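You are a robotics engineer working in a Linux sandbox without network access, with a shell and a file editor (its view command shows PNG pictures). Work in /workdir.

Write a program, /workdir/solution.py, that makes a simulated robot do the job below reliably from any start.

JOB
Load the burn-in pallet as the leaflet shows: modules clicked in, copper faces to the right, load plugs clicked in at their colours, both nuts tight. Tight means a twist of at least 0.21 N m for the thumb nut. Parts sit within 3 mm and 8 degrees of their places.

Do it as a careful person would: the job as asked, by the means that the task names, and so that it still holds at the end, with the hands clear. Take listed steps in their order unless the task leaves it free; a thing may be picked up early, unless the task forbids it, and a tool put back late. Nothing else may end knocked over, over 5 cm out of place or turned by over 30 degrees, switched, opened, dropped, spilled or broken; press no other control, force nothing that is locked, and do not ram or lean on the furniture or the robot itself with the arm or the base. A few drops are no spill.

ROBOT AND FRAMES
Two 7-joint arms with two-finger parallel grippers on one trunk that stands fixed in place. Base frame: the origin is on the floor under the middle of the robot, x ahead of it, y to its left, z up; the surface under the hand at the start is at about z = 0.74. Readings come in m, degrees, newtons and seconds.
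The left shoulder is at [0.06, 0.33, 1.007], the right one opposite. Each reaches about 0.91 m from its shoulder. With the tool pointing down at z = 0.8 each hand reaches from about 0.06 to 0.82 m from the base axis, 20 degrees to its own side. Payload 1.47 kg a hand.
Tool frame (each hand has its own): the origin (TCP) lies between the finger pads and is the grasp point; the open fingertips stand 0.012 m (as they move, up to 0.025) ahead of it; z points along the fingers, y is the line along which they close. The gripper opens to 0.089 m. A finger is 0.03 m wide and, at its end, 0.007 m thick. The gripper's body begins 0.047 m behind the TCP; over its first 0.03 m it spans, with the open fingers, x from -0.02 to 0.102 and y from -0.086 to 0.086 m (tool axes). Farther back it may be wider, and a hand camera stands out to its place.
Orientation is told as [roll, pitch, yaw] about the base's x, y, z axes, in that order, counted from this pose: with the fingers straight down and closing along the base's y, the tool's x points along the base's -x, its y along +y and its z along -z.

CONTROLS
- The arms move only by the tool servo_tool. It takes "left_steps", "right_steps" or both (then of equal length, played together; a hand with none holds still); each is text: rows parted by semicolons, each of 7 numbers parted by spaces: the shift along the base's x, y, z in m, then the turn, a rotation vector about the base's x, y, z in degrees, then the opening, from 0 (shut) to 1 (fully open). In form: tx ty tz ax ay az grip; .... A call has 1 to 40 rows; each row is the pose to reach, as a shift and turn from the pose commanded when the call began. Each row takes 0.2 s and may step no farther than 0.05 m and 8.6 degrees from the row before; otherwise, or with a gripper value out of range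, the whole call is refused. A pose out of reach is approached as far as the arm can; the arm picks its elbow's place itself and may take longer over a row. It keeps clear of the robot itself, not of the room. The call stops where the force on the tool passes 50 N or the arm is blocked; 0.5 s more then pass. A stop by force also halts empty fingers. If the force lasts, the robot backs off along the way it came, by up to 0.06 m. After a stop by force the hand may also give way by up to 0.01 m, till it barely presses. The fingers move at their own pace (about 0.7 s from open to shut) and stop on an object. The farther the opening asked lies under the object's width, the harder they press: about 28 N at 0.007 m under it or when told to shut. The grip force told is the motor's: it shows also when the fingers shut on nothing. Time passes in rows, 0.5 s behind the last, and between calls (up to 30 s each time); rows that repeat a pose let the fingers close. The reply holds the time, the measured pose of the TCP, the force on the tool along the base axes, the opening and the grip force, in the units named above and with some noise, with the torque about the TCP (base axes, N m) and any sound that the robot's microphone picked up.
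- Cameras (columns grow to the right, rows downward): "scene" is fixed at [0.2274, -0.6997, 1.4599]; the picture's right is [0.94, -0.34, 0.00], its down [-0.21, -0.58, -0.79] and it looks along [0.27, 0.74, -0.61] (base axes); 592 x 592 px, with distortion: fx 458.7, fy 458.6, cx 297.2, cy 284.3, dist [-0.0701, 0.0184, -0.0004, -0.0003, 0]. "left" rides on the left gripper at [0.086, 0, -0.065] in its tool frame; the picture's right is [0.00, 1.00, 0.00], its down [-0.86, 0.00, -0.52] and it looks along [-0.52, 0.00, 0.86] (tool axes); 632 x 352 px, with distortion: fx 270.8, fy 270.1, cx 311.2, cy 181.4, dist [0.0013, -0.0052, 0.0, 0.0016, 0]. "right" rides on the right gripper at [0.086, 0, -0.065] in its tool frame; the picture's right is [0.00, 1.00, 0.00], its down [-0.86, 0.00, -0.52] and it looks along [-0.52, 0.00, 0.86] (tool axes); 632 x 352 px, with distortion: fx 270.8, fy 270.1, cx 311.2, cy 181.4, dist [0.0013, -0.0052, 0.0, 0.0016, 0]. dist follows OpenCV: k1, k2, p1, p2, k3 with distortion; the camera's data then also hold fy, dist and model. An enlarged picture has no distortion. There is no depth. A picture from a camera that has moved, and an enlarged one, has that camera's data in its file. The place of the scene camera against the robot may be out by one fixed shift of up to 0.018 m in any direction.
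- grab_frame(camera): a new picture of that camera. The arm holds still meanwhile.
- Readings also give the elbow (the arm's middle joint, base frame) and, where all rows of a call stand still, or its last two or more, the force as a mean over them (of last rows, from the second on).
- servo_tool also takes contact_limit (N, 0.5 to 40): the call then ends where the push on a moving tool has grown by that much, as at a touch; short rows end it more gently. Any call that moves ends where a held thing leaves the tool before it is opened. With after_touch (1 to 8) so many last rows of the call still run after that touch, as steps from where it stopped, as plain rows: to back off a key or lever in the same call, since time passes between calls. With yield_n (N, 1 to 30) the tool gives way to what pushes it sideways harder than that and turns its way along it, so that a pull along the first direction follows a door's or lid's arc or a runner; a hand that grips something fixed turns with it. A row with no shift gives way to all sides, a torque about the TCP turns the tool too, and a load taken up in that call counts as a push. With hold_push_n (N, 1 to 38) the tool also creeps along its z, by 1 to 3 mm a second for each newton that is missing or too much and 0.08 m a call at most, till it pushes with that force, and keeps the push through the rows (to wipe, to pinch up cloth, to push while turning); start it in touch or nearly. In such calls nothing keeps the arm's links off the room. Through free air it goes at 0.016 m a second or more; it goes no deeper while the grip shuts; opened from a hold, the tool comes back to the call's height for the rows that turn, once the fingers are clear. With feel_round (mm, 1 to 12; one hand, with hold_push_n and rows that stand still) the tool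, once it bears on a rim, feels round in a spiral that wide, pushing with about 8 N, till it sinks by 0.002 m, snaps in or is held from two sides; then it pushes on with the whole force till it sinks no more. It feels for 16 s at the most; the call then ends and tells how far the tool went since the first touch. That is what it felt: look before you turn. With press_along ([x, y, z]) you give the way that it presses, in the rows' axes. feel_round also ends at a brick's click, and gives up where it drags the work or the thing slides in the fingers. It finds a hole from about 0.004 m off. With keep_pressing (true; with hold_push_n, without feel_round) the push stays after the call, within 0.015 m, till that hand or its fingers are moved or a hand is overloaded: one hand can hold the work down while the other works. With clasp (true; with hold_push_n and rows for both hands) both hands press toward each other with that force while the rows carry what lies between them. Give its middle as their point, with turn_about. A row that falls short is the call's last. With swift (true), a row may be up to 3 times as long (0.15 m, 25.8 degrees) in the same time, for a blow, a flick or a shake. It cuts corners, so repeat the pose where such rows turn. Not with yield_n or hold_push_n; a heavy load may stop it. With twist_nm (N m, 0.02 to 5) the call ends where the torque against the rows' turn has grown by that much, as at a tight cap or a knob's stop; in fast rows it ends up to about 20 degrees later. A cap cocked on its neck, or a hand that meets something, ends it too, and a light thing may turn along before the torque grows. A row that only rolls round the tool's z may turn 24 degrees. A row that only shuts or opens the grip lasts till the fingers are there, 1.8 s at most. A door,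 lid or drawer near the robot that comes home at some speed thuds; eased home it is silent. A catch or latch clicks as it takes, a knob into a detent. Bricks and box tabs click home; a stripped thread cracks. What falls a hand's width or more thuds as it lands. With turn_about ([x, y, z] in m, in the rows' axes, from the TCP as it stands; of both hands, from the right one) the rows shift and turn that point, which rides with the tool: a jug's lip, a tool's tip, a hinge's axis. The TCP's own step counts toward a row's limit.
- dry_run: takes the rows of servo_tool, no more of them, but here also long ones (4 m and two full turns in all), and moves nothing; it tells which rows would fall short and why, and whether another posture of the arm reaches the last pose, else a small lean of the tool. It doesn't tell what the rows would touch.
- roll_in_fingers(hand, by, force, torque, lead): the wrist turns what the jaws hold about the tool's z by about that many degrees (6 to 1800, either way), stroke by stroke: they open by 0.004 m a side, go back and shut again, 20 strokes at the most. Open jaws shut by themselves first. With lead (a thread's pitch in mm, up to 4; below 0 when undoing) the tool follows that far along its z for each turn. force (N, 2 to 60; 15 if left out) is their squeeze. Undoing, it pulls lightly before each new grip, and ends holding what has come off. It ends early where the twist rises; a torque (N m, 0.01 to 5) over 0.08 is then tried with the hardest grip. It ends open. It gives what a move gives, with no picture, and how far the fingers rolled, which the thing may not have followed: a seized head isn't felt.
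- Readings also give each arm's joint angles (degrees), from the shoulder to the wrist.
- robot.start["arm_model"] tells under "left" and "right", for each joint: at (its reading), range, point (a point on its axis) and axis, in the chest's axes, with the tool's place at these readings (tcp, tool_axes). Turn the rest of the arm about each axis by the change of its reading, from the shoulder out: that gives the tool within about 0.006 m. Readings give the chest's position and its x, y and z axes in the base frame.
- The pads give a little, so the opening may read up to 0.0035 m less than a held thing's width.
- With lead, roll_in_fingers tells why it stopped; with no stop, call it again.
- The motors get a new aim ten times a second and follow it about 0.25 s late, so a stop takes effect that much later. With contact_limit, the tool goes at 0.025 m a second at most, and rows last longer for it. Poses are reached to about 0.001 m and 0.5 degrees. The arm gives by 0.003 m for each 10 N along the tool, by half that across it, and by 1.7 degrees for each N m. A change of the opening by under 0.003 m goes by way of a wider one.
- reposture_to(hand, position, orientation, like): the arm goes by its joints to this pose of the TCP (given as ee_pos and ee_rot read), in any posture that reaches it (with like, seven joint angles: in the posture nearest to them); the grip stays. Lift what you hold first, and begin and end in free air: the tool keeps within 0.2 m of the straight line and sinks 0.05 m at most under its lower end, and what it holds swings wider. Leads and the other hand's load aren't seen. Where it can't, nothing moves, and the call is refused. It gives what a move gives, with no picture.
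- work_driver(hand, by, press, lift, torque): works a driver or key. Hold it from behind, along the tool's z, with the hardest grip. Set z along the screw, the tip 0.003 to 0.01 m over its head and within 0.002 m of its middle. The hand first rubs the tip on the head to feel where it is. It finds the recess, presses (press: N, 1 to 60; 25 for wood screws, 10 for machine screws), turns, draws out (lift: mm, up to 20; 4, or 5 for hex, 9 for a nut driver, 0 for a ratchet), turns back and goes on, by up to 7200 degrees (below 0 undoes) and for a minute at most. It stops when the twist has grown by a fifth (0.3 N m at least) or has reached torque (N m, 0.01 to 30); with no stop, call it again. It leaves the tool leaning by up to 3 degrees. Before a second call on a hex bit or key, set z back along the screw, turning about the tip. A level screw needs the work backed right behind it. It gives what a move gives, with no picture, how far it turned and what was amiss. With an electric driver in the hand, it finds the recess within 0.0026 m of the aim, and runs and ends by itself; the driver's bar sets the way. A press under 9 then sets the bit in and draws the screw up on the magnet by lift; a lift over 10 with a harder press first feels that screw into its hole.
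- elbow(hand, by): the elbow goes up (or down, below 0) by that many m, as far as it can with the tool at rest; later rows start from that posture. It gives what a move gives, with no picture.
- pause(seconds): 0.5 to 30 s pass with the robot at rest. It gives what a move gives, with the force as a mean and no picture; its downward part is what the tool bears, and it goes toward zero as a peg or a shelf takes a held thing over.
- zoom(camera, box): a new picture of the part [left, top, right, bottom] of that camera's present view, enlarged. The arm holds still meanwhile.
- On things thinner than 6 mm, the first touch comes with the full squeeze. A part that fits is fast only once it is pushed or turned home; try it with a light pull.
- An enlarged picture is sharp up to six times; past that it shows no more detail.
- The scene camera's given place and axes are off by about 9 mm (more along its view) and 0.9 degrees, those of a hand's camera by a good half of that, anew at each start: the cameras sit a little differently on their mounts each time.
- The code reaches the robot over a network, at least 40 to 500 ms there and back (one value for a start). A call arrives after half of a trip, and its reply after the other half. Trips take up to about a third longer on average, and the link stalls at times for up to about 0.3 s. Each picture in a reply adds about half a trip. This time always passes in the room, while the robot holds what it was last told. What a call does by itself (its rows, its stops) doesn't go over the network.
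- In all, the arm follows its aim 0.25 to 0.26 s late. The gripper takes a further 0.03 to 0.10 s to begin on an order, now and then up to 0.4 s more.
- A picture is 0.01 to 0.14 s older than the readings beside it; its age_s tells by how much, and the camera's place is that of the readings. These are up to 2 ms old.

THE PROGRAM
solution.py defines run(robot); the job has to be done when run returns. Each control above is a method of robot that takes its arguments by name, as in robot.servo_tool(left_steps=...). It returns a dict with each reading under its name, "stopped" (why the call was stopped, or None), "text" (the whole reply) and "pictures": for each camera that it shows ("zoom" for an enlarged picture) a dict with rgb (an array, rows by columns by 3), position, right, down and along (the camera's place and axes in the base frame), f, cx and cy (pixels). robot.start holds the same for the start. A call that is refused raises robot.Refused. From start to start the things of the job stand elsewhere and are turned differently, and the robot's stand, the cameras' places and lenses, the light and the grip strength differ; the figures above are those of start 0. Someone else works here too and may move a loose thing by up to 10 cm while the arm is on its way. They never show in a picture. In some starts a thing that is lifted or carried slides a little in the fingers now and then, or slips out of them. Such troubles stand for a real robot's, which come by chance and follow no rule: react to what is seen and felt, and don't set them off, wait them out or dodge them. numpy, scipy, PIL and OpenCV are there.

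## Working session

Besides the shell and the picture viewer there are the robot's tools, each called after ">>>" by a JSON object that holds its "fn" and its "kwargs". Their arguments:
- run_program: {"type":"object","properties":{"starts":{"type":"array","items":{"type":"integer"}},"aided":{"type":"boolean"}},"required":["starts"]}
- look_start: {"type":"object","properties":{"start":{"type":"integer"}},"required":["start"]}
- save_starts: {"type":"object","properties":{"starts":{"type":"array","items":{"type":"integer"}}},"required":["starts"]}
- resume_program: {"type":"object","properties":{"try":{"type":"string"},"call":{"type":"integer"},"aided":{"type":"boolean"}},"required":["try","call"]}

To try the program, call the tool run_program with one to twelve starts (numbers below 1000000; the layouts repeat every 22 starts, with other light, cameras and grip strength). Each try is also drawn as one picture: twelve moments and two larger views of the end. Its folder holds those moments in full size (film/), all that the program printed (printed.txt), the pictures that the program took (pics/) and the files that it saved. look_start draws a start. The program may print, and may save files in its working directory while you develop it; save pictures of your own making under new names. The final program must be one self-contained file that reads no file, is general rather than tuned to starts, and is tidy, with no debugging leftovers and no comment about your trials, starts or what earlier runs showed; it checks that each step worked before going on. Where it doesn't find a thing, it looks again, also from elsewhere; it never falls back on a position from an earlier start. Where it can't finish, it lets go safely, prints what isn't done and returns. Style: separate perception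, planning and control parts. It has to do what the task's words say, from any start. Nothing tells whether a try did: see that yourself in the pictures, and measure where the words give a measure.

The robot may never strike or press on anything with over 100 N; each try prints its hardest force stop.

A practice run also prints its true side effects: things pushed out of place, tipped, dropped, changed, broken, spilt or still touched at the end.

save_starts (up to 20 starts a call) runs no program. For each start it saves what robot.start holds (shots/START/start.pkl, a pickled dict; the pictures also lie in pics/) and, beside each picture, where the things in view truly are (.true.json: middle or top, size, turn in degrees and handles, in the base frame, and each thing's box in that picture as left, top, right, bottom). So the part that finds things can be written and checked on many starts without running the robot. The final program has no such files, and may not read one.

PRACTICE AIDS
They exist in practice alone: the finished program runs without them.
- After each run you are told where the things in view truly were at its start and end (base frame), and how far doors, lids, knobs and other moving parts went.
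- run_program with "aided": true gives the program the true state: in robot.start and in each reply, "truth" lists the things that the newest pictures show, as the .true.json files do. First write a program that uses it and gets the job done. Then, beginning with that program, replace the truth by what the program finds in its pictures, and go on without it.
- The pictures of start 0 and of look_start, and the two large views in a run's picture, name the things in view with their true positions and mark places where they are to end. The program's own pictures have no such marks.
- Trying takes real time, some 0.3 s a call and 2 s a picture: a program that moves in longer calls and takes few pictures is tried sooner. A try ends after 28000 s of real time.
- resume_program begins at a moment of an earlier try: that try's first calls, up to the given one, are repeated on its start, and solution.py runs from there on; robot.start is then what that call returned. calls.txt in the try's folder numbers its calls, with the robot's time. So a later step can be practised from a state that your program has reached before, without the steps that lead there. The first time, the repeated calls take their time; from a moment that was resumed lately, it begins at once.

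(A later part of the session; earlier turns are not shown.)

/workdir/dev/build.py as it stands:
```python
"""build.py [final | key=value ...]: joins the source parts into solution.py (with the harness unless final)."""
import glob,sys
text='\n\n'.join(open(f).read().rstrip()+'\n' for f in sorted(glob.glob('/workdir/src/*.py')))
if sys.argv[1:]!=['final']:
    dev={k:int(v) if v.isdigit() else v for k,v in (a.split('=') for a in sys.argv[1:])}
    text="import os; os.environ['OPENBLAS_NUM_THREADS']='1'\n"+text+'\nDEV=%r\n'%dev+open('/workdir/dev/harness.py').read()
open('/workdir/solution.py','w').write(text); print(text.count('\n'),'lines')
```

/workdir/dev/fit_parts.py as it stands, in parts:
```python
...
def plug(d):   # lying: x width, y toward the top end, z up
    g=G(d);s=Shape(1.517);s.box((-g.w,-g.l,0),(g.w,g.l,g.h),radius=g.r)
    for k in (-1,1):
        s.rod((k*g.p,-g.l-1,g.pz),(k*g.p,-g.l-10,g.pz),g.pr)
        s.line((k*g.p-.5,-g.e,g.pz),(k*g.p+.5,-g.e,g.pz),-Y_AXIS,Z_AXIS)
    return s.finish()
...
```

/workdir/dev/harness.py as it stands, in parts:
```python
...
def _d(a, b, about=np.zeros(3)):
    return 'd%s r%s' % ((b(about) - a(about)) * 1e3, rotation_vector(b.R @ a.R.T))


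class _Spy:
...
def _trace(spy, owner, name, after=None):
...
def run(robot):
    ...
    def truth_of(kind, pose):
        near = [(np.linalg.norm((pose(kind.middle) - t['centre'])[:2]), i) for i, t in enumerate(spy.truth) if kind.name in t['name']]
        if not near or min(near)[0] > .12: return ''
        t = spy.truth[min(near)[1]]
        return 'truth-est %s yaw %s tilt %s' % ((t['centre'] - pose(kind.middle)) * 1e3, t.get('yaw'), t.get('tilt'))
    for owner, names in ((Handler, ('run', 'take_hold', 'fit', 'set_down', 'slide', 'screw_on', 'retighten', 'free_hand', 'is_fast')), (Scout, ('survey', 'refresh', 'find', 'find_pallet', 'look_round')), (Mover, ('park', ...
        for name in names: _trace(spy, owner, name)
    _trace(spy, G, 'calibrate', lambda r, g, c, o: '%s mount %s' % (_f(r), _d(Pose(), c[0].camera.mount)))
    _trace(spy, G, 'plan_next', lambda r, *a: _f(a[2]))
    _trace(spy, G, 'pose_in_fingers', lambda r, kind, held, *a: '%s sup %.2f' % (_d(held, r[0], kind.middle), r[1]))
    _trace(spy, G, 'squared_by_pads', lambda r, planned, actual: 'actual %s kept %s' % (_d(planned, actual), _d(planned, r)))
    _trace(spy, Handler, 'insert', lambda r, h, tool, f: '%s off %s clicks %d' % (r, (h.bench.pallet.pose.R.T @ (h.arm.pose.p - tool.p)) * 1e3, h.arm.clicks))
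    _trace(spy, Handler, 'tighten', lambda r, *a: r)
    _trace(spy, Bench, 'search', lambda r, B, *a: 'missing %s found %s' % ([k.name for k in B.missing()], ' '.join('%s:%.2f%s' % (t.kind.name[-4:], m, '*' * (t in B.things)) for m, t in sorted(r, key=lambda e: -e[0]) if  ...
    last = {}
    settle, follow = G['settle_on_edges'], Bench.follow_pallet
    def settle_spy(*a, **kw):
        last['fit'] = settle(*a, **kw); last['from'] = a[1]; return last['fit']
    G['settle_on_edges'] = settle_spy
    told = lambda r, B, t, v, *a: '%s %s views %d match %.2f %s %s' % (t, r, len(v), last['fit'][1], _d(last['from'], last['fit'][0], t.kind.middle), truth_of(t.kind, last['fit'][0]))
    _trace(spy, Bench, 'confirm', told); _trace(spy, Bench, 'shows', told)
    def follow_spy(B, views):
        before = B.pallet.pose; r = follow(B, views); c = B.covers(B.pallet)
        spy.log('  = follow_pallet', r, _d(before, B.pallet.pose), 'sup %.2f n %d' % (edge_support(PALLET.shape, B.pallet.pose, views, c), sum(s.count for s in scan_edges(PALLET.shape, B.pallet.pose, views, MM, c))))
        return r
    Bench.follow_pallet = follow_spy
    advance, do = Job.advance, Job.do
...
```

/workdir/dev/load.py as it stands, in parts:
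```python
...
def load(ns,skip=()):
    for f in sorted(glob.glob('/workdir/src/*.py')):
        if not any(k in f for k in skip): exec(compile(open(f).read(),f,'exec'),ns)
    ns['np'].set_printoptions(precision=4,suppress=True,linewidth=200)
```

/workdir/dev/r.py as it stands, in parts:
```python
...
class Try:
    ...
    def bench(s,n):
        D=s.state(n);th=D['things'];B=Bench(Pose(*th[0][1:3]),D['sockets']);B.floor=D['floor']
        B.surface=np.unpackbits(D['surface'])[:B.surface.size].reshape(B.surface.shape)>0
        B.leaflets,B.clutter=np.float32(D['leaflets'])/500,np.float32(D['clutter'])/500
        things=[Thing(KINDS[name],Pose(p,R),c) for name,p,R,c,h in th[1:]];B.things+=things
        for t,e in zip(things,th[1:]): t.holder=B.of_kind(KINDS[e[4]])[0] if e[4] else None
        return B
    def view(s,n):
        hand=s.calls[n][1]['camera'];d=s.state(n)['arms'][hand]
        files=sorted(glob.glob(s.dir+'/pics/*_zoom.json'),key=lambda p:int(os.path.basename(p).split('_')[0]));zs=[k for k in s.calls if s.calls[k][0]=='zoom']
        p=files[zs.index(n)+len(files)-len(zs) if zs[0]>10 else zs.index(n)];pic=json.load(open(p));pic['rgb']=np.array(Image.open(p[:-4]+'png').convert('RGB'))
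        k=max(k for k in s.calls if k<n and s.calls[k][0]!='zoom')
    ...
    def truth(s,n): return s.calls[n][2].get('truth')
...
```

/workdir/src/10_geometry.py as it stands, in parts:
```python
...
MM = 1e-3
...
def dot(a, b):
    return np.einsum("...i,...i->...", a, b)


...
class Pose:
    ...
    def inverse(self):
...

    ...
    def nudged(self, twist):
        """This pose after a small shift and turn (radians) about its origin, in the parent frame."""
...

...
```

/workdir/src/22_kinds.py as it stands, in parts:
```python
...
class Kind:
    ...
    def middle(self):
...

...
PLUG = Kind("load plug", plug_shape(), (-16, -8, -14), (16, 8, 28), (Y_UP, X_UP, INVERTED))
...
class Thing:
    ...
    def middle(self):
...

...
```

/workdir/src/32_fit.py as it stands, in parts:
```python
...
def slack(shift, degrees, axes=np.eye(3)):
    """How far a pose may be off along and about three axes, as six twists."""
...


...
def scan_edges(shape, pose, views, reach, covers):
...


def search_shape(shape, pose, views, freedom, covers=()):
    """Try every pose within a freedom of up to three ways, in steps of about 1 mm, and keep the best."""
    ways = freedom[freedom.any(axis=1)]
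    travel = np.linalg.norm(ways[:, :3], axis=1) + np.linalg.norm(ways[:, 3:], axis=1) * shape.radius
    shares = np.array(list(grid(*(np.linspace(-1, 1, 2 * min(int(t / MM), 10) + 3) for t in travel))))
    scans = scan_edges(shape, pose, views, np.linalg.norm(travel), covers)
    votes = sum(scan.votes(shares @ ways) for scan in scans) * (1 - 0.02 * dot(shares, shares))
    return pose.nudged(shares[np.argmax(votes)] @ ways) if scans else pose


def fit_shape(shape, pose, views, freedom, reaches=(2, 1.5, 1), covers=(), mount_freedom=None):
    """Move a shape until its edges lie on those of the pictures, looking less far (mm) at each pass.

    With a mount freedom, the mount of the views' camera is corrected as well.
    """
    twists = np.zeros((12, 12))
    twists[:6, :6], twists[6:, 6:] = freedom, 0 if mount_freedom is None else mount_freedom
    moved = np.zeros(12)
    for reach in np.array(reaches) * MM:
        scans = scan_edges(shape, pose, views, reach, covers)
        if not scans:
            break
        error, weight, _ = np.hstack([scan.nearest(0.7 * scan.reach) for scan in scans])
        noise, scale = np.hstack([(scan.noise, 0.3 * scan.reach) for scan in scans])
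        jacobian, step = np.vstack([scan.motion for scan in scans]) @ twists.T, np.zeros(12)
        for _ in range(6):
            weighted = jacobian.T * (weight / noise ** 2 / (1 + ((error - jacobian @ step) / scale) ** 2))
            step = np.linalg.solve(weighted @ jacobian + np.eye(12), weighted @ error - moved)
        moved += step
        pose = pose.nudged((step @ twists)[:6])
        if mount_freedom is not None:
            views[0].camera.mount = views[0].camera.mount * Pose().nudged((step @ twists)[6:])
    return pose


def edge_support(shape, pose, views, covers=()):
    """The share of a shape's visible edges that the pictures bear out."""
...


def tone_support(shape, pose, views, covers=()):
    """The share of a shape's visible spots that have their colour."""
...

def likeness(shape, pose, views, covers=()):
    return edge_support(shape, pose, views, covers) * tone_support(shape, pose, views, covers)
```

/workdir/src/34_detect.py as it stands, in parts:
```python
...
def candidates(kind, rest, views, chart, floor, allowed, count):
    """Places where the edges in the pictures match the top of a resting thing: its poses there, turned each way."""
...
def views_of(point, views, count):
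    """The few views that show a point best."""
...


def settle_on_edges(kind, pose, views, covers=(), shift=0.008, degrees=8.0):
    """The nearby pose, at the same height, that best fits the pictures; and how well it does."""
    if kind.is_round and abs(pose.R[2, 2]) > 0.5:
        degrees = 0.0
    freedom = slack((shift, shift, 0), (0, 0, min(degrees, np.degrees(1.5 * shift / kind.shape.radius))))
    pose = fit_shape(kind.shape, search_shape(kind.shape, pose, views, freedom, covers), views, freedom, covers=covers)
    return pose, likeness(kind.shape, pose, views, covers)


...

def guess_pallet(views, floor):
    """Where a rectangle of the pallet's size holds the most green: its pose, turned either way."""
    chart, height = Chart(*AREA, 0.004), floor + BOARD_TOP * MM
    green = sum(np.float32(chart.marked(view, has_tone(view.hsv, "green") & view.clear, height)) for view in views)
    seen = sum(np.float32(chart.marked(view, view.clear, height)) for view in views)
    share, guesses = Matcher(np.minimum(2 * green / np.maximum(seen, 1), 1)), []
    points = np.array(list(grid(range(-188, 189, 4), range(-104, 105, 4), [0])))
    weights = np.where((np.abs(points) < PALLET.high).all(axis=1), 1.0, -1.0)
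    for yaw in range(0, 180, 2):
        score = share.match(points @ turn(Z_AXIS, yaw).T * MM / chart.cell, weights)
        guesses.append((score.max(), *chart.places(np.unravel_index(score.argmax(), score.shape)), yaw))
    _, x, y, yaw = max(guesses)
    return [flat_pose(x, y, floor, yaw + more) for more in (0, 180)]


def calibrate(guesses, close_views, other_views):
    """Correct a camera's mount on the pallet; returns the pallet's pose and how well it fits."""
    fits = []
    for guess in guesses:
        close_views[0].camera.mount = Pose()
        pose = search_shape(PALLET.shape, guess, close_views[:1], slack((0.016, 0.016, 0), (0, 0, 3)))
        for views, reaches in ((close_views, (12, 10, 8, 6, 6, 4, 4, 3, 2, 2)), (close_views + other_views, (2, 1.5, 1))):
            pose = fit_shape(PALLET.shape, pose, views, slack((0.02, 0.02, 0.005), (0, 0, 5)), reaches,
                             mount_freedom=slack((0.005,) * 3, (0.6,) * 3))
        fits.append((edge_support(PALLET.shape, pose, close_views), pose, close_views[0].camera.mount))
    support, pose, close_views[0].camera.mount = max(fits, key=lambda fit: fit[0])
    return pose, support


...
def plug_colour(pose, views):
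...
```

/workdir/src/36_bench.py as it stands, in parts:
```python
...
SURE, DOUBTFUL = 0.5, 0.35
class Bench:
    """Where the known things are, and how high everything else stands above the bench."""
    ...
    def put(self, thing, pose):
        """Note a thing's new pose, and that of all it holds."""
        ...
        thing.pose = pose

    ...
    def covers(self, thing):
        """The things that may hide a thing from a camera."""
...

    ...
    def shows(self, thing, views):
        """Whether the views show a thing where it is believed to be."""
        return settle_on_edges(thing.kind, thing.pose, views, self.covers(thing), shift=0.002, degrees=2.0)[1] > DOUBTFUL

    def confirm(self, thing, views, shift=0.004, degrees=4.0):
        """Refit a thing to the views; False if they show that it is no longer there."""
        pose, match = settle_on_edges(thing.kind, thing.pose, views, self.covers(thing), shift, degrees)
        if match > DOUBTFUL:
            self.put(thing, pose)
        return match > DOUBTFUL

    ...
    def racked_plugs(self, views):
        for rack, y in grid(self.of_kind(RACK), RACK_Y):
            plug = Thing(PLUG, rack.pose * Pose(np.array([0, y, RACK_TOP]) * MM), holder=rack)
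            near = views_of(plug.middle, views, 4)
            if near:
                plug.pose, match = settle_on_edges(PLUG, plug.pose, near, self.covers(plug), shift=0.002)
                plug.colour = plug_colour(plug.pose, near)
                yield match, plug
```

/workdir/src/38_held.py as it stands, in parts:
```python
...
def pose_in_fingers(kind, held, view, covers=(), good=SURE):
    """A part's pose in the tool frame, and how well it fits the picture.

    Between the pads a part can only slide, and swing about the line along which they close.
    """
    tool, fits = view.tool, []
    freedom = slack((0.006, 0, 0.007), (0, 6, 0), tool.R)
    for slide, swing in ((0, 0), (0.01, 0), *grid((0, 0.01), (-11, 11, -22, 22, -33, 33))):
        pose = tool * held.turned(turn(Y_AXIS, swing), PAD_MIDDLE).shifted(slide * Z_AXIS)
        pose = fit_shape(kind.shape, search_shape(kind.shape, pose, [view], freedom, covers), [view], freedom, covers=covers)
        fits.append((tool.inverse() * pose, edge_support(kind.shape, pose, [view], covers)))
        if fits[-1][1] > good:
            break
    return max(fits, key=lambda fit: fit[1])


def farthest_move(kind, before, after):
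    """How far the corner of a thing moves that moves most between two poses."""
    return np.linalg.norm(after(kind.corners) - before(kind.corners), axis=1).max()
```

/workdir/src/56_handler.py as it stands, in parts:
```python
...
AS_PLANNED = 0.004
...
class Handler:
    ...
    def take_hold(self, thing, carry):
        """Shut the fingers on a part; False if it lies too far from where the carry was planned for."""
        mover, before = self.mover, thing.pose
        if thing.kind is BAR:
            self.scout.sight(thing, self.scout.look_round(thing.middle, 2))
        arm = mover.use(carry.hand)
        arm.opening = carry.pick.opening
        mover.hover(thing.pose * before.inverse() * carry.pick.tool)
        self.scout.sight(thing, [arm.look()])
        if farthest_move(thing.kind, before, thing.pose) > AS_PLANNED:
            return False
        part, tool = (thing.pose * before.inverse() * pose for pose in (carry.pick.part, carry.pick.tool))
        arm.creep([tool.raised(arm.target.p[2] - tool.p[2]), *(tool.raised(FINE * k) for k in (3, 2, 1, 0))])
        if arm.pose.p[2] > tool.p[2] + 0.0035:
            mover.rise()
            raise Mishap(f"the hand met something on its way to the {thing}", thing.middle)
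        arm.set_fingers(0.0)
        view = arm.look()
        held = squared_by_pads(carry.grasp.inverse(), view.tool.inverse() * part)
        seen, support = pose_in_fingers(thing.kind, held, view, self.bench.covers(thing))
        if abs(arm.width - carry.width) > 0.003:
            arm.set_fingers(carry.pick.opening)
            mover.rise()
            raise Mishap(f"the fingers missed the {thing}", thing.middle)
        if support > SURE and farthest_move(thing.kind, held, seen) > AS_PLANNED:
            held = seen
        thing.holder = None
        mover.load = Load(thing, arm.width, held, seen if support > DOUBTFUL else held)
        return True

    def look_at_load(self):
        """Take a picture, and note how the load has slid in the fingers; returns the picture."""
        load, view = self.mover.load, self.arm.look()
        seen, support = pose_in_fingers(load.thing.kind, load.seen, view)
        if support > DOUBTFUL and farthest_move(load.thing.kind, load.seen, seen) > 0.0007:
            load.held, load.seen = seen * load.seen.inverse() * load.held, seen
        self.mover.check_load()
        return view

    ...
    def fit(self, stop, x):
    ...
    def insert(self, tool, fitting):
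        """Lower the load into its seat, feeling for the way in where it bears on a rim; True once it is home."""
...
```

View /workdir/start0/pics/000_scene.png

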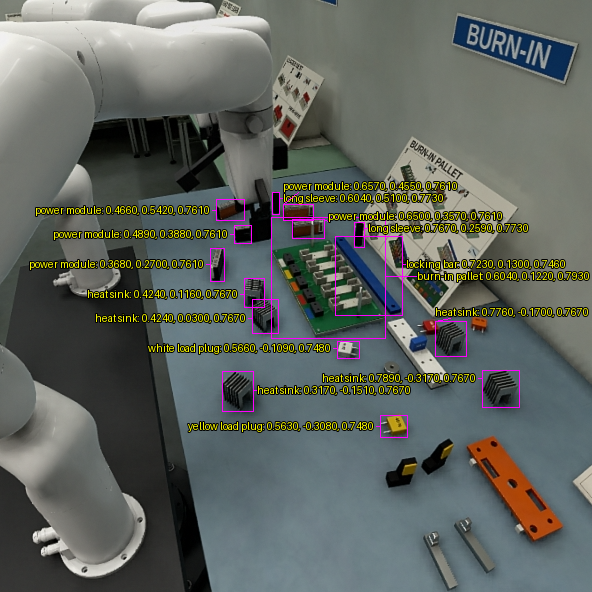

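```bash
cd /workdir; python3 - <<'E'
import re
def sub(f,a,b,n=1):
    s=open(f).read(); assert s.count(a)>=1,(f,a); open(f,'w').write(s.replace(a,b) if n==0 else s.replace(a,b,n))
s=open('src/32_fit.py').read()
a=s.index('def search_shape'); b=s.index('def fit_shape')
s=s[:a]+'''def search_shape(shape, pose, views, freedom, covers=(), count=1):
    """Try every pose within a freedom of up to three ways, in steps of about 1 mm; returns the best few peaks."""
    ways = freedom[freedom.any(axis=1)]
    travel = np.linalg.norm(ways[:, :3], axis=1) + np.linalg.norm(ways[:, 3:], axis=1) * shape.radius
    ticks = [np.linspace(-1, 1, 2 * min(int(t / MM), 10) + 3) for t in travel]
    shares = np.stack(np.meshgrid(*ticks, indexing="ij"), axis=-1).reshape(-1, len(ticks))
    scans = scan_edges(shape, pose, views, np.linalg.norm(travel), covers)
    votes = (1e-3 + sum(scan.votes(shares @ ways) for scan in scans)) * (1 - 0.02 * dot(shares, shares))
    highest = ndimage.maximum_filter(votes.reshape([len(tick) for tick in ticks]), 3).ravel()
    peaks = np.flatnonzero((votes == highest) & (votes > 0.8 * votes.max()))
    return [pose.nudged(shares[peak] @ ways) for peak in peaks[np.argsort(-votes[peaks])[:count]]]


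'''+s[b:]
s=s[:s.index('def likeness')].rstrip()+'\n'
open('src/32_fit.py','w').write(s)
s=open('src/34_detect.py').read()
a=s.index('def settle_on_edges'); b=s.index('def guess_pallet')
s=s[:a]+'''def level_slack(kind, pose, shift, degrees):
    """The freedom of a thing that may slide and turn on the bench."""
    is_upright_rod = kind.is_round and abs(pose.R[2, 2]) > 0.5
    return slack((shift, shift, 0), (0, 0, 0 if is_upright_rod else min(degrees, np.degrees(1.5 * shift / kind.shape.radius))))


def settle_on_edges(kind, pose, views, covers=(), shift=0.008, degrees=8.0):
    """The nearby pose, at the same height, that best fits the pictures; and the support of its edges and tones."""
    freedom = level_slack(kind, pose, shift, degrees)
    fitted = fit_shape(kind.shape, search_shape(kind.shape, pose, views, freedom, covers)[0], views, freedom, covers=covers)
    return fitted, edge_support(kind.shape, fitted, views, covers), tone_support(kind.shape, fitted, views, covers)


def refit(kind, pose, views, covers, shift, degrees):
    """The pose of a thing that probably has not moved, and how well it fits, allowing for shadows on it."""
    freedom, fits = level_slack(kind, pose, shift, degrees), []
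    for start in (pose, *search_shape(kind.shape, pose, views, freedom, covers, count=3)):
        fitted = fit_shape(kind.shape, start, views, freedom, covers=covers)
        edges = edge_support(kind.shape, fitted, views, covers)
        fits.append((edges - 0.06 * min(farthest_move(kind, pose, fitted) / 0.003, 1.0), edges, fitted))
    _, edges, fitted = max(fits, key=lambda fit: fit[0])
    return fitted, edges * (1 + tone_support(kind.shape, fitted, views, covers)) / 2


def farthest_move(kind, before, after):
    """How far the corner of a thing moves that moves most between two poses."""
    return np.linalg.norm(after(kind.corners) - before(kind.corners), axis=1).max()


def detect(kind, rest, views, chart, floor, allowed, count):
    """Likely poses of a kind of thing, each with its likeness."""
    found = []
    for poses in candidates(kind, rest, views, chart, floor, allowed, 25 * count):
        near = views_of(poses[0](kind.middle), views, 4)
        poses = [pose for pose in poses if near and tone_support(kind.shape, pose, near) > 0.4]
        if poses:
            pose, edges, tones = max((settle_on_edges(kind, pose, near) for pose in poses), key=lambda fit: fit[1] * fit[2])
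            found.append((pose, edges * tones * (0.8 if len(near) == 1 else 1.0)))
        if len(found) >= 2 * count + 3:
            break
    return sorted(found, key=lambda fit: -fit[1])


'''+s[b:]
s=s.replace("slack((0.016, 0.016, 0), (0, 0, 3)))\n","slack((0.016, 0.016, 0), (0, 0, 3)))[0]\n")
open('src/34_detect.py','w').write(s)
sub('src/36_bench.py',"settle_on_edges(thing.kind, thing.pose, views, self.covers(thing), shift=0.002, degrees=2.0)[1] > DOUBTFUL","refit(thing.kind, thing.pose, views, self.covers(thing), 0.002, 2.0)[1] > SURE")
sub('src/36_bench.py',"""settle_on_edges(thing.kind, thing.pose, views, self.covers(thing), shift, degrees)
        if match > DOUBTFUL:
            self.put(thing, pose)
        return match > DOUBTFUL""","""refit(thing.kind, thing.pose, views, self.covers(thing), shift, degrees)
        if match > DOUBTFUL:
            self.put(thing, pose)
        return match > DOUBTFUL""")
sub('src/36_bench.py',"[1] > SURE","[1] > DOUBTFUL")
sub('src/36_bench.py',"""plug.pose, match = settle_on_edges(PLUG, plug.pose, near, self.covers(plug), shift=0.002)
                plug.colour = plug_colour(plug.pose, near)
                yield match, plug""","""plug.pose, edges, tones = settle_on_edges(PLUG, plug.pose, near, self.covers(plug), shift=0.002)
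                plug.colour = plug_colour(plug.pose, near)
                yield edges * tones, plug""")
s=open('src/38_held.py').read()
s=s[:s.index('def farthest_move')].rstrip()+'\n'
s=s.replace("search_shape(kind.shape, pose, [view], freedom, covers)","search_shape(kind.shape, pose, [view], freedom, covers)[0]")
open('src/38_held.py','w').write(s)
# data collection: no slip updates for now
sub('src/56_handler.py',"""        seen, support = pose_in_fingers(thing.kind, held, view, self.bench.covers(thing))
""","")
sub('src/56_handler.py',"""        if support > SURE and farthest_move(thing.kind, held, seen) > AS_PLANNED:
            held = seen
""","")
sub('src/56_handler.py',"seen if support > DOUBTFUL else held)","view)")
sub('src/56_handler.py',"""        seen, support = pose_in_fingers(load.thing.kind, load.seen, view)
        if support > DOUBTFUL and farthest_move(load.thing.kind, load.seen, seen) > 0.0007:
            load.held, load.seen = seen * load.seen.inverse() * load.held, seen
""","")
sub('dev/harness.py',"""    _trace(spy, G, 'pose_in_fingers', lambda r, kind, held, *a: '%s sup %.2f' % (_d(held, r[0], kind.middle), r[1]))
""","""    def load_spy(r, h):
        L = h.mover.load
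        _pickle.dump(dict(kind=L.thing.kind.name, held=(L.held.p, L.held.R)), open('load_%d.pkl' % spy.n, 'wb'))
        return '%s %s' % (L.thing, truth_of(L.thing.kind, r.tool * L.held))
    _trace(spy, Handler, 'look_at_load', load_spy)
""")
sub('dev/harness.py',"settle, follow = G['settle_on_edges'], Bench.follow_pallet","settle, follow = G['refit'], Bench.follow_pallet")
sub('dev/harness.py',"G['settle_on_edges'] = settle_spy","G['refit'] = settle_spy")
E
grep -n likeness src/* dev/*.py | head; python3 - <<'E'
import sys; sys.path.insert(0,'/workdir/dev')
from r import *
T=Try('016_start0');B=T.bench(46)
near=lambda x,y:min(B.things,key=lambda t:np.linalg.norm(t.middle[:2]-(x,y)))
for n,t in ((49,near(.65,.357)),(67,near(.657,.455))):
    v=T.view(n);p,m=refit(t.kind,t.pose,[v],B.covers(t),.008,8);print((p.p-t.pose.p)*1e3,m)
print(T.truth(52)[:3])
E
```

```text
src/34_detect.py:145:    """Likely poses of a kind of thing, each with its likeness."""
[ 0.098  -0.5247  0.    ] 0.8393647890631291
[-0.0579 -0.6405  0.    ] 0.5913077633273587
[{'name': 'burn-in pallet', 'centre': [0.604, 0.122, 0.793], 'size': [0.34, 0.17, 0.106], 'yaw': -91.0, 'tilt': 0, 'foot_top_z': [0.74, 0.846]}, {'name': 'locking bar', 'centre': [0.723, 0.13, 0.746], 'size': [0.33, 0.028, 0.012], 'yaw': -90.0, 'tilt': 0, 'foot_top_z': [0.74, 0.752]}, {'name': 'heat sink', 'centre': [0.424, 0.116, 0.767], 'size': [0.038, 0.041, 0.054], 'yaw': -30.0, 'tilt': 0, 'foot_top_z': [0.74, 0.794]}]
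```

```bash
cd /workdir; python3 dev/build.py
```

```text
2512 lines
```

>>> {"fn": "run_program", "kwargs": {"starts": [0,1,2,3,4,5], "aided": true}}

```text
start 0: the program ran to its end; ended at 1205 s after 527 calls; force stops 0; side effects: none; picture: runs/017_start0/film.png
truly, at the start (base frame, m): burn-in pallet middle [0.604, 0.122, 0.793], turned -91.0 degrees; locking bar middle [0.723, 0.13, 0.746], turned -90.0 degrees; heat sink middle [0.424, 0.116, 0.767], turned -30.0 degrees; heat sink middle [0.424, 0.03, 0.767], turned -160.0 degrees; heat sink middle [0.317, -0.151, 0.767], turned 35.0 degrees; heat sink middle [0.789, -0.317, 0.767], turned 173.0 degrees; heat sink middle [0.776, -0.17, 0.767], turned -174.0 degrees; long sleeve middle [0.604, 0.51, 0.773], turned -125.0 degrees; long sleeve middle [0.767, 0.259, 0.773], turned 113.0 degrees; power module middle [0.368, 0.27, 0.761], turned 160.0 degrees; power module middle [0.489, 0.388, 0.761], turned 87.0 degrees; power module middle [0.466, 0.542, 0.761], turned -68.0 degrees; power module middle [0.65, 0.357, 0.761], turned -95.0 degrees; power module middle [0.657, 0.455, 0.761], turned -101.0 degrees; white load plug middle [0.566, -0.109, 0.748], turned -125.0 degrees; yellow load plug middle [0.563, -0.308, 0.748], turned 82.0 degrees
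truly, at the end (base frame, m): burn-in pallet middle [0.604, 0.122, 0.793], turned -91.0 degrees; locking bar middle [0.723, 0.13, 0.746], turned -90.0 degrees; heat sink middle [0.63, 0.173, 0.793], turned -91.0 degrees; heat sink middle [0.631, 0.226, 0.793], turned 89.0 degrees; heat sink middle [0.628, 0.07, 0.793], turned -91.0 degrees; heat sink middle [0.628, 0.018, 0.793], turned -91.0 degrees; long sleeve middle [0.604, 0.51, 0.773], turned -125.0 degrees; long sleeve middle [0.632, 0.272, 0.787], turned 22.0 degrees; power module middle [0.63, 0.173, 0.779], turned -91.0 degrees; power module middle [0.631, 0.225, 0.779], turned -91.0 degrees; power module middle [0.629, 0.122, 0.779], turned -91.0 degrees; power module middle [0.628, 0.017, 0.779], turned -91.0 degrees; power module middle [0.628, 0.069, 0.779], turned -91.0 degrees; white load plug middle [0.548, 0.227, 0.777], turned 89.0 degrees; orange load plug middle [0.546, 0.123, 0.777], turned 89.0 degrees; red load plug middle [0.545, 0.071, 0.777], turned -91.0 degrees
Stopped: the sleeve is not where it was.
Not done: 1 x sleeve, 1 x locking bar, 2 x thumb nut, tightening the nuts.

start 1: the program ran to its end; ended at 1447 s after 482 calls; force stops 0; side effects: none; picture: runs/017_start1/film.png
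truly, at the start (base frame, m): burn-in pallet middle [0.465, -0.021, 0.793], turned 157.0 degrees; locking bar middle [0.744, -0.017, 0.746], turned -87.0 degrees; heat sink middle [0.359, -0.241, 0.767], turned 156.0 degrees; heat sink middle [0.79, -0.268, 0.767], turned 145.0 degrees; heat sink middle [0.772, -0.387, 0.767], turned -148.0 degrees; heat sink middle [0.541, -0.304, 0.767], turned 142.0 degrees; heat sink middle [0.459, -0.503, 0.767], turned -80.0 degrees; long sleeve middle [0.67, 0.374, 0.773], turned 164.0 degrees; long sleeve middle [0.728, 0.434, 0.773], turned 104.0 degrees; power module middle [0.594, 0.177, 0.761], turned 104.0 degrees; power module middle [0.48, 0.179, 0.761], turned -85.0 degrees; power module middle [0.54, 0.286, 0.761], turned 95.0 degrees; power module middle [0.668, 0.213, 0.761], turned 4.0 degrees; power module middle [0.732, 0.326, 0.761], turned 13.0 degrees; white load plug middle [0.676, -0.259, 0.768], turned 7.0 degrees; yellow load plug middle [0.686, -0.334, 0.768], turned 7.0 degrees
truly, at the end (base frame, m): burn-in pallet middle [0.464, -0.021, 0.793], turned 157.0 degrees; locking bar middle [0.454, -0.044, 0.826], turned -23.0 degrees; heat sink middle [0.358, -0.005, 0.793], turned 157.0 degrees; heat sink middle [0.55, -0.086, 0.793], turned 157.0 degrees; heat sink middle [0.502, -0.065, 0.793], turned 157.0 degrees; heat sink middle [0.407, -0.025, 0.793], turned 157.0 degrees; heat sink middle [0.454, -0.046, 0.793], turned -23.0 degrees; long sleeve middle [0.316, 0.013, 0.787], turned 81.0 degrees; long sleeve middle [0.592, -0.102, 0.787], turned 66.0 degrees; power module middle [0.455, -0.045, 0.779], turned 157.0 degrees; power module middle [0.359, -0.004, 0.779], turned 157.0 degrees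; power module middle [0.55, -0.085, 0.779], turned 157.0 degrees; power module middle [0.407, -0.025, 0.779], turned 157.0 degrees; power module middle [0.503, -0.065, 0.779], turned 158.0 degrees; white load plug middle [0.582, -0.008, 0.777], turned -22.0 degrees; yellow load plug middle [0.534, 0.012, 0.777], turned -22.0 degrees
The pallet is loaded.

start 2: the program ran to its end; ended at 1371 s after 448 calls; force stops 0; side effects: none; picture: runs/017_start2/film.png
truly, at the start (base frame, m): burn-in pallet middle [0.589, -0.024, 0.793], turned -89.0 degrees; locking bar middle [0.758, -0.012, 0.746], turned -92.0 degrees; heat sink middle [0.429, -0.109, 0.767], turned 176.0 degrees; heat sink middle [0.52, -0.276, 0.767], turned 24.0 degrees; heat sink middle [0.669, -0.492, 0.767], turned -4.0 degrees; heat sink middle [0.613, -0.253, 0.767], turned 174.0 degrees; heat sink middle [0.871, -0.326, 0.767], turned 126.0 degrees; long sleeve middle [0.566, 0.228, 0.773], turned -12.0 degrees; long sleeve middle [0.313, 0.211, 0.773], turned 75.0 degrees; power module middle [0.43, 0.107, 0.761], turned 82.0 degrees; power module middle [0.408, 0.163, 0.761], turned -107.0 degrees; power module middle [0.518, 0.313, 0.761], turned -155.0 degrees; power module middle [0.729, 0.212, 0.761], turned 91.0 degrees; power module middle [0.653, 0.303, 0.761], turned -65.0 degrees; white load plug middle [0.834, -0.249, 0.748], turned -137.0 degrees; yellow load plug middle [0.78, -0.357, 0.748], turned 85.0 degrees
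truly, at the end (base frame, m): burn-in pallet middle [0.588, -0.023, 0.793], turned -89.0 degrees; locking bar middle [0.613, -0.024, 0.826], turned -89.0 degrees; heat sink middle [0.612, 0.081, 0.793], turned 91.0 degrees; heat sink middle [0.612, 0.029, 0.793], turned 91.0 degrees; heat sink middle [0.613, -0.023, 0.793], turned 91.0 degrees; heat sink middle [0.614, -0.075, 0.793], turned -89.0 degrees; heat sink middle [0.615, -0.127, 0.793], turned -89.0 degrees; long sleeve middle [0.611, 0.127, 0.787], turned -41.0 degrees; long sleeve middle [0.615, -0.172, 0.787], turned 76.0 degrees; power module middle [0.612, 0.029, 0.779], turned -89.0 degrees; power module middle [0.614, -0.075, 0.779], turned -89.0 degrees; power module middle [0.613, -0.024, 0.779], turned -89.0 degrees; power module middle [0.612, 0.08, 0.779], turned -89.0 degrees; power module middle [0.615, -0.127, 0.779], turned -89.0 degrees; white load plug middle [0.529, 0.08, 0.777], turned 91.0 degrees; yellow load plug middle [0.529, 0.028, 0.777], turned 91.0 degrees
The pallet is loaded.

start 3: the program ran to its end; ended at 1264 s after 375 calls; force stops 0; side effects: none; picture: runs/017_start3/film.png
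truly, at the start (base frame, m): burn-in pallet middle [0.6, 0.125, 0.793], turned -93.0 degrees; locking bar middle [0.755, 0.124, 0.746], turned -88.0 degrees; heat sink middle [0.532, -0.185, 0.767], turned -100.0 degrees; heat sink middle [0.417, 0.184, 0.767], turned -89.0 degrees; heat sink middle [0.365, -0.146, 0.767], turned -64.0 degrees; heat sink middle [0.689, -0.352, 0.767], turned 158.0 degrees; heat sink middle [0.34, -0.037, 0.767], turned -130.0 degrees; long sleeve middle [0.611, 0.551, 0.773], turned -43.0 degrees; long sleeve middle [0.346, 0.431, 0.773], turned -61.0 degrees; power module middle [0.365, 0.318, 0.761], turned 69.0 degrees; power module middle [0.551, 0.358, 0.761], turned -73.0 degrees; power module middle [0.427, 0.4, 0.761], turned 98.0 degrees; power module middle [0.669, 0.374, 0.761], turned -92.0 degrees; power module middle [0.664, 0.423, 0.761], turned 88.0 degrees; white load plug middle [0.505, -0.09, 0.748], turned -160.0 degrees; yellow load plug middle [0.617, -0.174, 0.748], turned -110.0 degrees
truly, at the end (base frame, m): burn-in pallet middle [0.599, 0.125, 0.793], turned -93.0 degrees; locking bar middle [0.624, 0.124, 0.826], turned -93.0 degrees; heat sink middle [0.622, 0.072, 0.793], turned -93.0 degrees; heat sink middle [0.624, 0.124, 0.793], turned -93.0 degrees; heat sink middle [0.628, 0.228, 0.793], turned -93.0 degrees; heat sink middle [0.62, 0.02, 0.793], turned -93.0 degrees; heat sink middle [0.626, 0.176, 0.793], turned -93.0 degrees; long sleeve middle [0.617, -0.026, 0.787], turned -151.0 degrees; long sleeve middle [0.631, 0.274, 0.787], turned 176.0 degrees; power module middle [0.628, 0.229, 0.779], turned -93.0 degrees; power module middle [0.621, 0.072, 0.779], turned -93.0 degrees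; power module middle [0.626, 0.177, 0.779], turned -93.0 degrees; power module middle [0.619, 0.02, 0.779], turned -93.0 degrees; power module middle [0.624, 0.124, 0.779], turned -93.0 degrees; white load plug middle [0.546, 0.232, 0.777], turned 87.0 degrees; yellow load plug middle [0.543, 0.18, 0.777], turned 87.0 degrees
The pallet is loaded.

start 4: the program ran to its end; ended at 2386 s after 808 calls; force stops 0; side effects: none; picture: runs/017_start4/film.png
truly, at the start (base frame, m): burn-in pallet middle [0.585, 0.105, 0.793], turned -91.0 degrees; locking bar middle [0.756, 0.033, 0.746], turned -88.0 degrees; heat sink middle [0.444, -0.356, 0.767], turned 65.0 degrees; heat sink middle [0.421, 0.163, 0.767], turned -146.0 degrees; heat sink middle [0.543, -0.23, 0.767], turned 20.0 degrees; heat sink middle [0.705, -0.36, 0.767], turned -161.0 degrees; heat sink middle [0.798, -0.194, 0.767], turned 54.0 degrees; long sleeve middle [0.642, 0.485, 0.773], turned 104.0 degrees; long sleeve middle [0.58, 0.312, 0.773], turned 175.0 degrees; power module middle [0.422, 0.271, 0.761], turned -122.0 degrees; power module middle [0.427, 0.391, 0.761], turned 110.0 degrees; power module middle [0.552, 0.469, 0.761], turned -130.0 degrees; power module middle [0.71, 0.286, 0.761], turned -6.0 degrees; power module middle [0.651, 0.419, 0.761], turned -51.0 degrees; white load plug middle [0.698, -0.177, 0.768], turned 0.0 degrees; yellow load plug middle [0.567, -0.123, 0.748], turned -22.0 degrees
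truly, at the end (base frame, m): burn-in pallet middle [0.585, 0.105, 0.793], turned -92.0 degrees; locking bar middle [0.756, 0.033, 0.746], turned -88.0 degrees; heat sink middle [0.444, -0.356, 0.767], turned 65.0 degrees; heat sink middle [0.421, 0.163, 0.767], turned -146.0 degrees; heat sink middle [0.543, -0.23, 0.767], turned 20.0 degrees; heat sink middle [0.705, -0.36, 0.767], turned -161.0 degrees; heat sink middle [0.798, -0.194, 0.767], turned 54.0 degrees; long sleeve middle [0.642, 0.485, 0.773], turned 104.0 degrees; long sleeve middle [0.58, 0.312, 0.773], turned 175.0 degrees; power module middle [0.612, 0.156, 0.779], turned -92.0 degrees; power module middle [0.61, 0.104, 0.779], turned -92.0 degrees; power module middle [0.49, 0.294, 0.757], turned 93.0 degrees; power module middle [0.609, 0.052, 0.779], turned -92.0 degrees; power module middle [0.607, 0.0, 0.779], turned -92.0 degrees; white load plug middle [0.698, -0.177, 0.768], turned 0.0 degrees; yellow load plug middle [0.567, -0.123, 0.748], turned -22.0 degrees
Stopped: a power module was not found.
Not done: 1 x power module, 5 x heat sink, 5 x load plug, 2 x sleeve, 1 x locking bar, 2 x thumb nut, tightening the nuts.

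start 5: the program ran to its end; ended at 1396 s after 452 calls; force stops 0; side effects: none; picture: runs/017_start5/film.png
truly, at the start (base frame, m): burn-in pallet middle [0.596, -0.015, 0.793], turned -91.0 degrees; locking bar middle [0.739, -0.015, 0.746], turned -83.0 degrees; heat sink middle [0.452, -0.161, 0.767], turned -9.0 degrees; heat sink middle [0.48, -0.382, 0.767], turned 168.0 degrees; heat sink middle [0.665, -0.452, 0.767], turned -90.0 degrees; heat sink middle [0.768, -0.321, 0.767], turned 160.0 degrees; heat sink middle [0.384, -0.252, 0.767], turned 100.0 degrees; long sleeve middle [0.428, 0.261, 0.773], turned -133.0 degrees; long sleeve middle [0.775, 0.288, 0.773], turned -116.0 degrees; power module middle [0.441, 0.143, 0.761], turned -118.0 degrees; power module middle [0.553, 0.282, 0.761], turned -114.0 degrees; power module middle [0.528, 0.368, 0.761], turned -53.0 degrees; power module middle [0.649, 0.225, 0.761], turned -93.0 degrees; power module middle [0.738, 0.349, 0.761], turned 103.0 degrees; white load plug middle [0.547, -0.235, 0.748], turned -2.0 degrees; yellow load plug middle [0.656, -0.351, 0.748], turned -177.0 degrees
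truly, at the end (base frame, m): burn-in pallet middle [0.595, -0.015, 0.793], turned -91.0 degrees; locking bar middle [0.62, -0.016, 0.826], turned -91.0 degrees; heat sink middle [0.623, 0.089, 0.793], turned -91.0 degrees; heat sink middle [0.62, -0.067, 0.793], turned -91.0 degrees; heat sink middle [0.62, -0.015, 0.793], turned 89.0 degrees; heat sink middle [0.619, -0.119, 0.793], turned -91.0 degrees; heat sink middle [0.622, 0.037, 0.793], turned 89.0 degrees; long sleeve middle [0.617, -0.165, 0.787], turned -89.0 degrees; long sleeve middle [0.624, 0.135, 0.787], turned 153.0 degrees; power module middle [0.619, -0.067, 0.779], turned -91.0 degrees; power module middle [0.62, -0.016, 0.779], turned -91.0 degrees; power module middle [0.621, 0.036, 0.779], turned -91.0 degrees; power module middle [0.618, -0.12, 0.779], turned -91.0 degrees; power module middle [0.622, 0.088, 0.779], turned -91.0 degrees; white load plug middle [0.539, 0.09, 0.778], turned 90.0 degrees; yellow load plug middle [0.538, 0.038, 0.777], turned 89.0 degrees
The pallet is loaded.
```

```bash
cd /workdir; for s in 0 1 2 3 4 5; do echo "--- $s"; grep -n -E "MISHAP|== END|REFUSED|missing|> find|> set_down|> slide|tighten|is_fast" runs/017_start$s/log.txt | cut -c1-170 | head -40; done
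```

```text
--- 0
53:  = search missing [] found rack:0.93*  bar:0.92*  nut:0.84* sink:0.84* dule:0.83* sink:0.81* sink:0.80*  nut:0.78* dule:0.77* sink:0.76* dule:0.74* dule:0.73* plug:0.
352:> set_down Stop(P(337.1 50.0 769.6 y180.0 t10.0) o48 L0)
404:> set_down Stop(P(436.8 227.0 770.1 y-120.0 t50.0) o48 L0)
456:> set_down Stop(P(340.1 32.5 767.7 y150.0 t0.0) o48 L0)
565:!! MISHAP the fingers missed the sleeve [ 530.  -401.3  772.7]
579:  = search missing ['sleeve'] found  cpu1.0
581:> find .
592:  = search missing ['sleeve'] found  cpu0.2
603:  = search missing ['sleeve'] found eeve:0.39 eeve:0.38 cpu0.5
614:  = search missing ['sleeve'] found  cpu0.5
626:  = search missing [] found eeve:0.57* eeve:0.47 cpu1.3
634:!! MISHAP the sleeve is not where it was [ 599.7 -398.3  772.7]
648:  = search missing [] found  cpu0.2
657:!! MISHAP the sleeve is not where it was [ 600.6 -398.4  772.7]
671:  = search missing [] found  cpu0.2
680:!! MISHAP the sleeve is not where it was [ 600.7 -398.5  772.7]
694:  = search missing [] found  cpu0.2
703:!! MISHAP the sleeve is not where it was [ 600.9 -398.5  772.7]
717:  = search missing [] found  cpu0.2
726:!! MISHAP the sleeve is not where it was [ 601.5 -398.7  772.7]
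740:  = search missing [] found  cpu0.3
749:!! MISHAP the sleeve is not where it was [ 601.5 -398.6  772.7]
763:  = search missing [] found  cpu0.3
772:!! MISHAP the sleeve is not where it was [ 600.8 -398.4  772.7]
786:  = search missing [] found  cpu0.2
795:!! MISHAP the sleeve is not where it was [ 601.1 -398.4  772.7]
809:  = search missing [] found  cpu0.3
818:!! MISHAP the sleeve is not where it was [ 600.8 -398.7  772.7]
832:  = search missing [] found  cpu0.1
841:!! MISHAP the sleeve is not where it was [ 600.8 -398.4  772.7]
855:  = search missing [] found  cpu0.2
864:!! MISHAP the sleeve is not where it was [ 601.1 -398.5  772.7]
878:  = search missing [] found  cpu0.2
887:!! MISHAP the sleeve is not where it was [ 600.9 -398.2  772.7]
901:  = search missing [] found  cpu0.2
910:!! MISHAP the sleeve is not where it was [ 600.8 -398.3  772.7]
924:  = search missing [] found  cpu0.3
933:!! MISHAP the sleeve is not where it was [ 601.6 -398.9  772.7]
938:== END t 1205 real 1852 cpu 135
--- 1
53:  = search missing [] found  bar:0.89*  nut:0.86* dule:0.76* dule:0.71* plug:0.71* sink:0.69* dule:0.68* dule:0.68* sink:0.68* sink:0.67* sink:0.67* dule:0.66*  nut:0.
379:> set_down Stop(P(362.4 -157.3 769.7 y-60.0 t10.0) o48 L0)
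476:!! MISHAP the sleeve is not where it was [ 600.3 -549.5  772.8]
490:  = search missing ['sleeve'] found  cpu1.2
522:> find .
536:  = search missing ['sleeve'] found  cpu0.6
547:  = search missing ['sleeve'] found  cpu0.2
559:  = search missing ['sleeve'] found eeve:0.46 eeve:0.46 cpu0.7
571:  = search missing ['sleeve'] found  cpu0.8
586:  = search missing [] found eeve:0.64* cpu0.5
632:> slide Carry(slide left w28 c7.1 Stop(P(737.6 124.5 769.7 y92.5 t10.0) o44 L0) Stop(P(677.6 244.5 769.7 y92.5 t10.0) o44 L0))
695:  = tighten True cpu0.2
716:> set_down Stop(P(464.8 161.3 773.1 y150.0 t20.0) o46 L0)
735:!! MISHAP the thumb nut is not where it was [474.  156.  748.8]
752:  = search missing [] found  nut:0.84* cpu0.1
781:  = tighten True cpu0.3
786:> retighten thumb nut@P(316.4 14.3 831.8 y-142.8 t0.0)
792:  = tighten True cpu0.0
794:> retighten thumb nut@P(593.2 -102.9 831.8 y7.3 t0.0)
800:  = tighten True cpu0.0
806:== END t 1446 real 2642 cpu 111
--- 2
53:  = search missing [] found  bar:0.94* sink:0.90* eeve:0.90* eeve:0.89* sink:0.89* dule:0.87* sink:0.86*  nut:0.86* dule:0.85* dule:0.85* dule:0.85* dule:0.84* sink:0.
316:> set_down Stop(P(417.2 111.7 791.0 y-120.0 t40.0) o54 L0)
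445:> set_down Stop(P(424.0 21.1 769.5 y-90.0 t10.0) o48 L0)
491:> set_down Stop(P(329.6 24.7 770.3 y-150.0 t30.0) o58 L0)
610:> slide Carry(slide right w28 c9.3 Stop(P(752.7 -154.0 769.4 y-91.8 t10.0) o44 L0) Stop(P(722.7 -34.0 769.4 y-91.8 t10.0) o34 L0))
676:  = tighten True cpu0.2
708:  = tighten True cpu0.2
713:> retighten thumb nut@P(614.7 -173.7 831.6 y-164.3 t0.0)
722:  = tighten True cpu0.0
724:> retighten thumb nut@P(610.7 126.7 831.6 y-44.2 t0.0)
733:  = tighten True cpu0.0
739:== END t 1371 real 2502 cpu 102
--- 3
53:  = search missing [] found  bar:0.90* rack:0.86*  nut:0.85* plug:0.83* sink:0.83* dule:0.81* dule:0.81* sink:0.79* eeve:0.79* plug:0.77*  nut:0.76* sink:0.76* dule:0.
562:  = tighten True cpu0.2
595:  = tighten True cpu0.2
600:> retighten thumb nut@P(617.1 -25.7 831.8 y-167.7 t0.0)
606:  = tighten True cpu0.1
608:> retighten thumb nut@P(631.1 273.7 831.8 y27.2 t0.0)
617:  = tighten True cpu0.1
623:== END t 1264 real 2346 cpu 89
--- 4
53:  = search missing ['load plug', 'thumb nut'] found  bar:0.91* sink:0.88* sink:0.87* rack:0.86* sink:0.85* dule:0.84* sink:0.83* eeve:0.83* dule:0.83* sink:0.81* dule:
95:!! MISHAP the power module slipped out of the fingers [582.5 200.8 878.1]
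117:  = search missing ['power module', 'load plug', 'thumb nut'] found plug:0.53 plug:0.47 plug:0.36 plug:0.34 plug:0.34 plug:0.33 plug:0.31 dule:0.30 dule:0.30 plug:0.3
221:  = search missing ['power module', 'load plug', 'thumb nut'] found plug:0.40 plug:0.38 plug:0.35 dule:0.32 dule:0.31 plug:0.30 plug:0.30 cpu7.5
249:> find .
264:  = search missing ['power module', 'load plug', 'thumb nut'] found plug:0.42 plug:0.42 plug:0.42 plug:0.41 plug:0.41 plug:0.40 plug:0.32 plug:0.30 cpu5.4
275:  = search missing ['load plug', 'thumb nut'] found dule:0.52* plug:0.46 dule:0.44 plug:0.44 plug:0.42 dule:0.42 plug:0.41 plug:0.39 plug:0.35 plug:0.35 plug:0.33 plu
289:  = search missing ['power module', 'load plug', 'thumb nut'] found plug:0.40 plug:0.39 plug:0.38 plug:0.36 plug:0.35 cpu4.5
291:> find .
302:  = search missing ['power module', 'load plug', 'thumb nut'] found dule:0.45 dule:0.41 plug:0.38 plug:0.36 plug:0.34 plug:0.33 plug:0.32 plug:0.30 cpu5.8
313:  = search missing ['load plug', 'thumb nut'] found dule:0.56* plug:0.44 plug:0.42 plug:0.39 plug:0.38 plug:0.36 plug:0.35 plug:0.35 plug:0.34 plug:0.33 dule:0.33 plu
327:  = search missing ['power module', 'load plug', 'thumb nut'] found plug:0.49 dule:0.46 plug:0.45  nut:0.42 plug:0.41 plug:0.40 plug:0.37 plug:0.35 plug:0.32 plug:0.3
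329:> find .
340:  = search missing ['power module', 'load plug', 'thumb nut'] found plug:0.40 plug:0.36 plug:0.35 plug:0.34  nut:0.33  nut:0.33 dule:0.32 dule:0.32 plug:0.31 plug:0.3
351:  = search missing ['power module', 'load plug', 'thumb nut'] found plug:0.46 dule:0.45  nut:0.43 plug:0.40 plug:0.38 plug:0.37 dule:0.36 plug:0.32 cpu4.3
364:  = search missing ['power module', 'load plug'] found  nut:0.79* plug:0.45 plug:0.40 dule:0.33 cpu3.9
377:  = search missing ['power module', 'load plug'] found plug:0.45 plug:0.40 plug:0.38 plug:0.37 plug:0.36 plug:0.30 cpu3.4
394:  = search missing ['power module', 'load plug'] found plug:0.54 plug:0.40 plug:0.38 plug:0.37 plug:0.35 plug:0.34 plug:0.33 plug:0.32 plug:0.31 plug:0.30 plug:0.30 c
408:  = search missing ['power module', 'load plug'] found plug:0.45 plug:0.39 plug:0.38 plug:0.38 plug:0.37 plug:0.34 plug:0.33 plug:0.33 plug:0.33 plug:0.33 plug:0.32 p
420:  = search missing ['power module', 'load plug'] found plug:0.41 plug:0.41 plug:0.36 plug:0.35 plug:0.32 cpu6.7
433:  = search missing ['power module', 'load plug'] found dule:0.59 dule:0.57 dule:0.54 plug:0.34 plug:0.34 plug:0.32 plug:0.30 cpu4.8
454:  = search missing ['power module', 'load plug'] found plug:0.40 plug:0.32 cpu5.4
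472:  = search missing ['power module', 'load plug'] found plug:0.40 plug:0.34 plug:0.32 dule:0.30 cpu3.7
518:  = search missing ['load plug'] found dule:0.53* dule:0.51 plug:0.48 plug:0.42 plug:0.40 plug:0.40 dule:0.39 plug:0.36 plug:0.36 plug:0.36 plug:0.33 dule:0.32 cpu15.
526:!! MISHAP the power module is not where it was [ 520.1 -451.2  784.4]
541:  = search missing ['power module', 'load plug'] found dule:0.33 plug:0.31 plug:0.31 cpu5.1
543:> find .
554:  = search missing ['power module', 'load plug'] found plug:0.39 plug:0.38 plug:0.36 plug:0.35 plug:0.33 plug:0.32 plug:0.31 plug:0.30 plug:0.30 cpu5.3
566:  = search missing ['power module', 'load plug'] found plug:0.40 plug:0.39 dule:0.39 dule:0.38 plug:0.38 plug:0.36 plug:0.35 plug:0.31 dule:0.31 plug:0.30 dule:0.30 d
583:  = search missing ['power module', 'load plug'] found plug:0.54 plug:0.39 plug:0.39 plug:0.36 plug:0.36 dule:0.34 plug:0.33 plug:0.33 plug:0.33 plug:0.32 plug:0.31 c
597:  = search missing ['load plug'] found dule:0.51* plug:0.49 plug:0.44 plug:0.38 plug:0.38 plug:0.38 plug:0.37 plug:0.37 plug:0.36 plug:0.33 plug:0.32 plug:0.31 plug:0
611:  = search missing ['power module', 'load plug'] found plug:0.47 dule:0.43 plug:0.43 dule:0.43 plug:0.38 plug:0.38 plug:0.32 plug:0.31 plug:0.31 cpu6.6
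613:> find .
624:  = search missing ['power module', 'load plug'] found plug:0.36 plug:0.35 plug:0.34 plug:0.32 plug:0.32 dule:0.30 dule:0.30 cpu4.2
635:  = search missing ['power module', 'load plug'] found dule:0.46 dule:0.43 plug:0.43 plug:0.40 plug:0.39 plug:0.36 dule:0.36 cpu4.6
648:  = search missing ['power module', 'load plug'] found dule:0.33 dule:0.31 cpu5.4
665:  = search missing ['power module'] found plug:0.56 plug:0.51* plug:0.48 plug:0.44 plug:0.36 plug:0.34 plug:0.34 plug:0.33 plug:0.33 plug:0.31 dule:0.31 cpu3.8
680:  = search missing ['power module'] found  cpu2.5
691:  = search missing ['power module'] found  cpu2.5
704:  = search missing ['power module'] found dule:0.42 cpu2.9
--- 5
53:  = search missing [] found rack:0.97*  bar:0.94* eeve:0.92* eeve:0.91* dule:0.88* sink:0.87* dule:0.87* dule:0.85* dule:0.84* sink:0.83* sink:0.82* dule:0.82* sink:0.
200:!! MISHAP the heat sink is not where it was [ 451.4 -161.5  766.8]
219:  = search missing [] found sink:0.90* sink:0.72 sink:0.63 sink:0.54 sink:0.52 sink:0.50 sink:0.50 sink:0.48 sink:0.46 sink:0.43 sink:0.43 sink:0.37 sink:0.36 sink:0.
397:> set_down Stop(P(432.7 -70.4 769.7 y-150.0 t10.0) o48 L0)
478:> set_down Stop(P(335.5 -18.0 768.9 y0.0 t0.0) o58 L0)
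617:> set_down Stop(P(436.8 116.9 771.7 y60.0 t30.0) o44 L0)
686:  = tighten True cpu0.2
720:  = tighten True cpu0.3
725:> retighten thumb nut@P(623.2 135.2 831.8 y-166.1 t0.0)
734:  = tighten True cpu0.1
736:> retighten thumb nut@P(617.7 -164.3 831.8 y-16.0 t0.0)
745:  = tighten True cpu0.0
751:== END t 1396 real 2504 cpu 106
```

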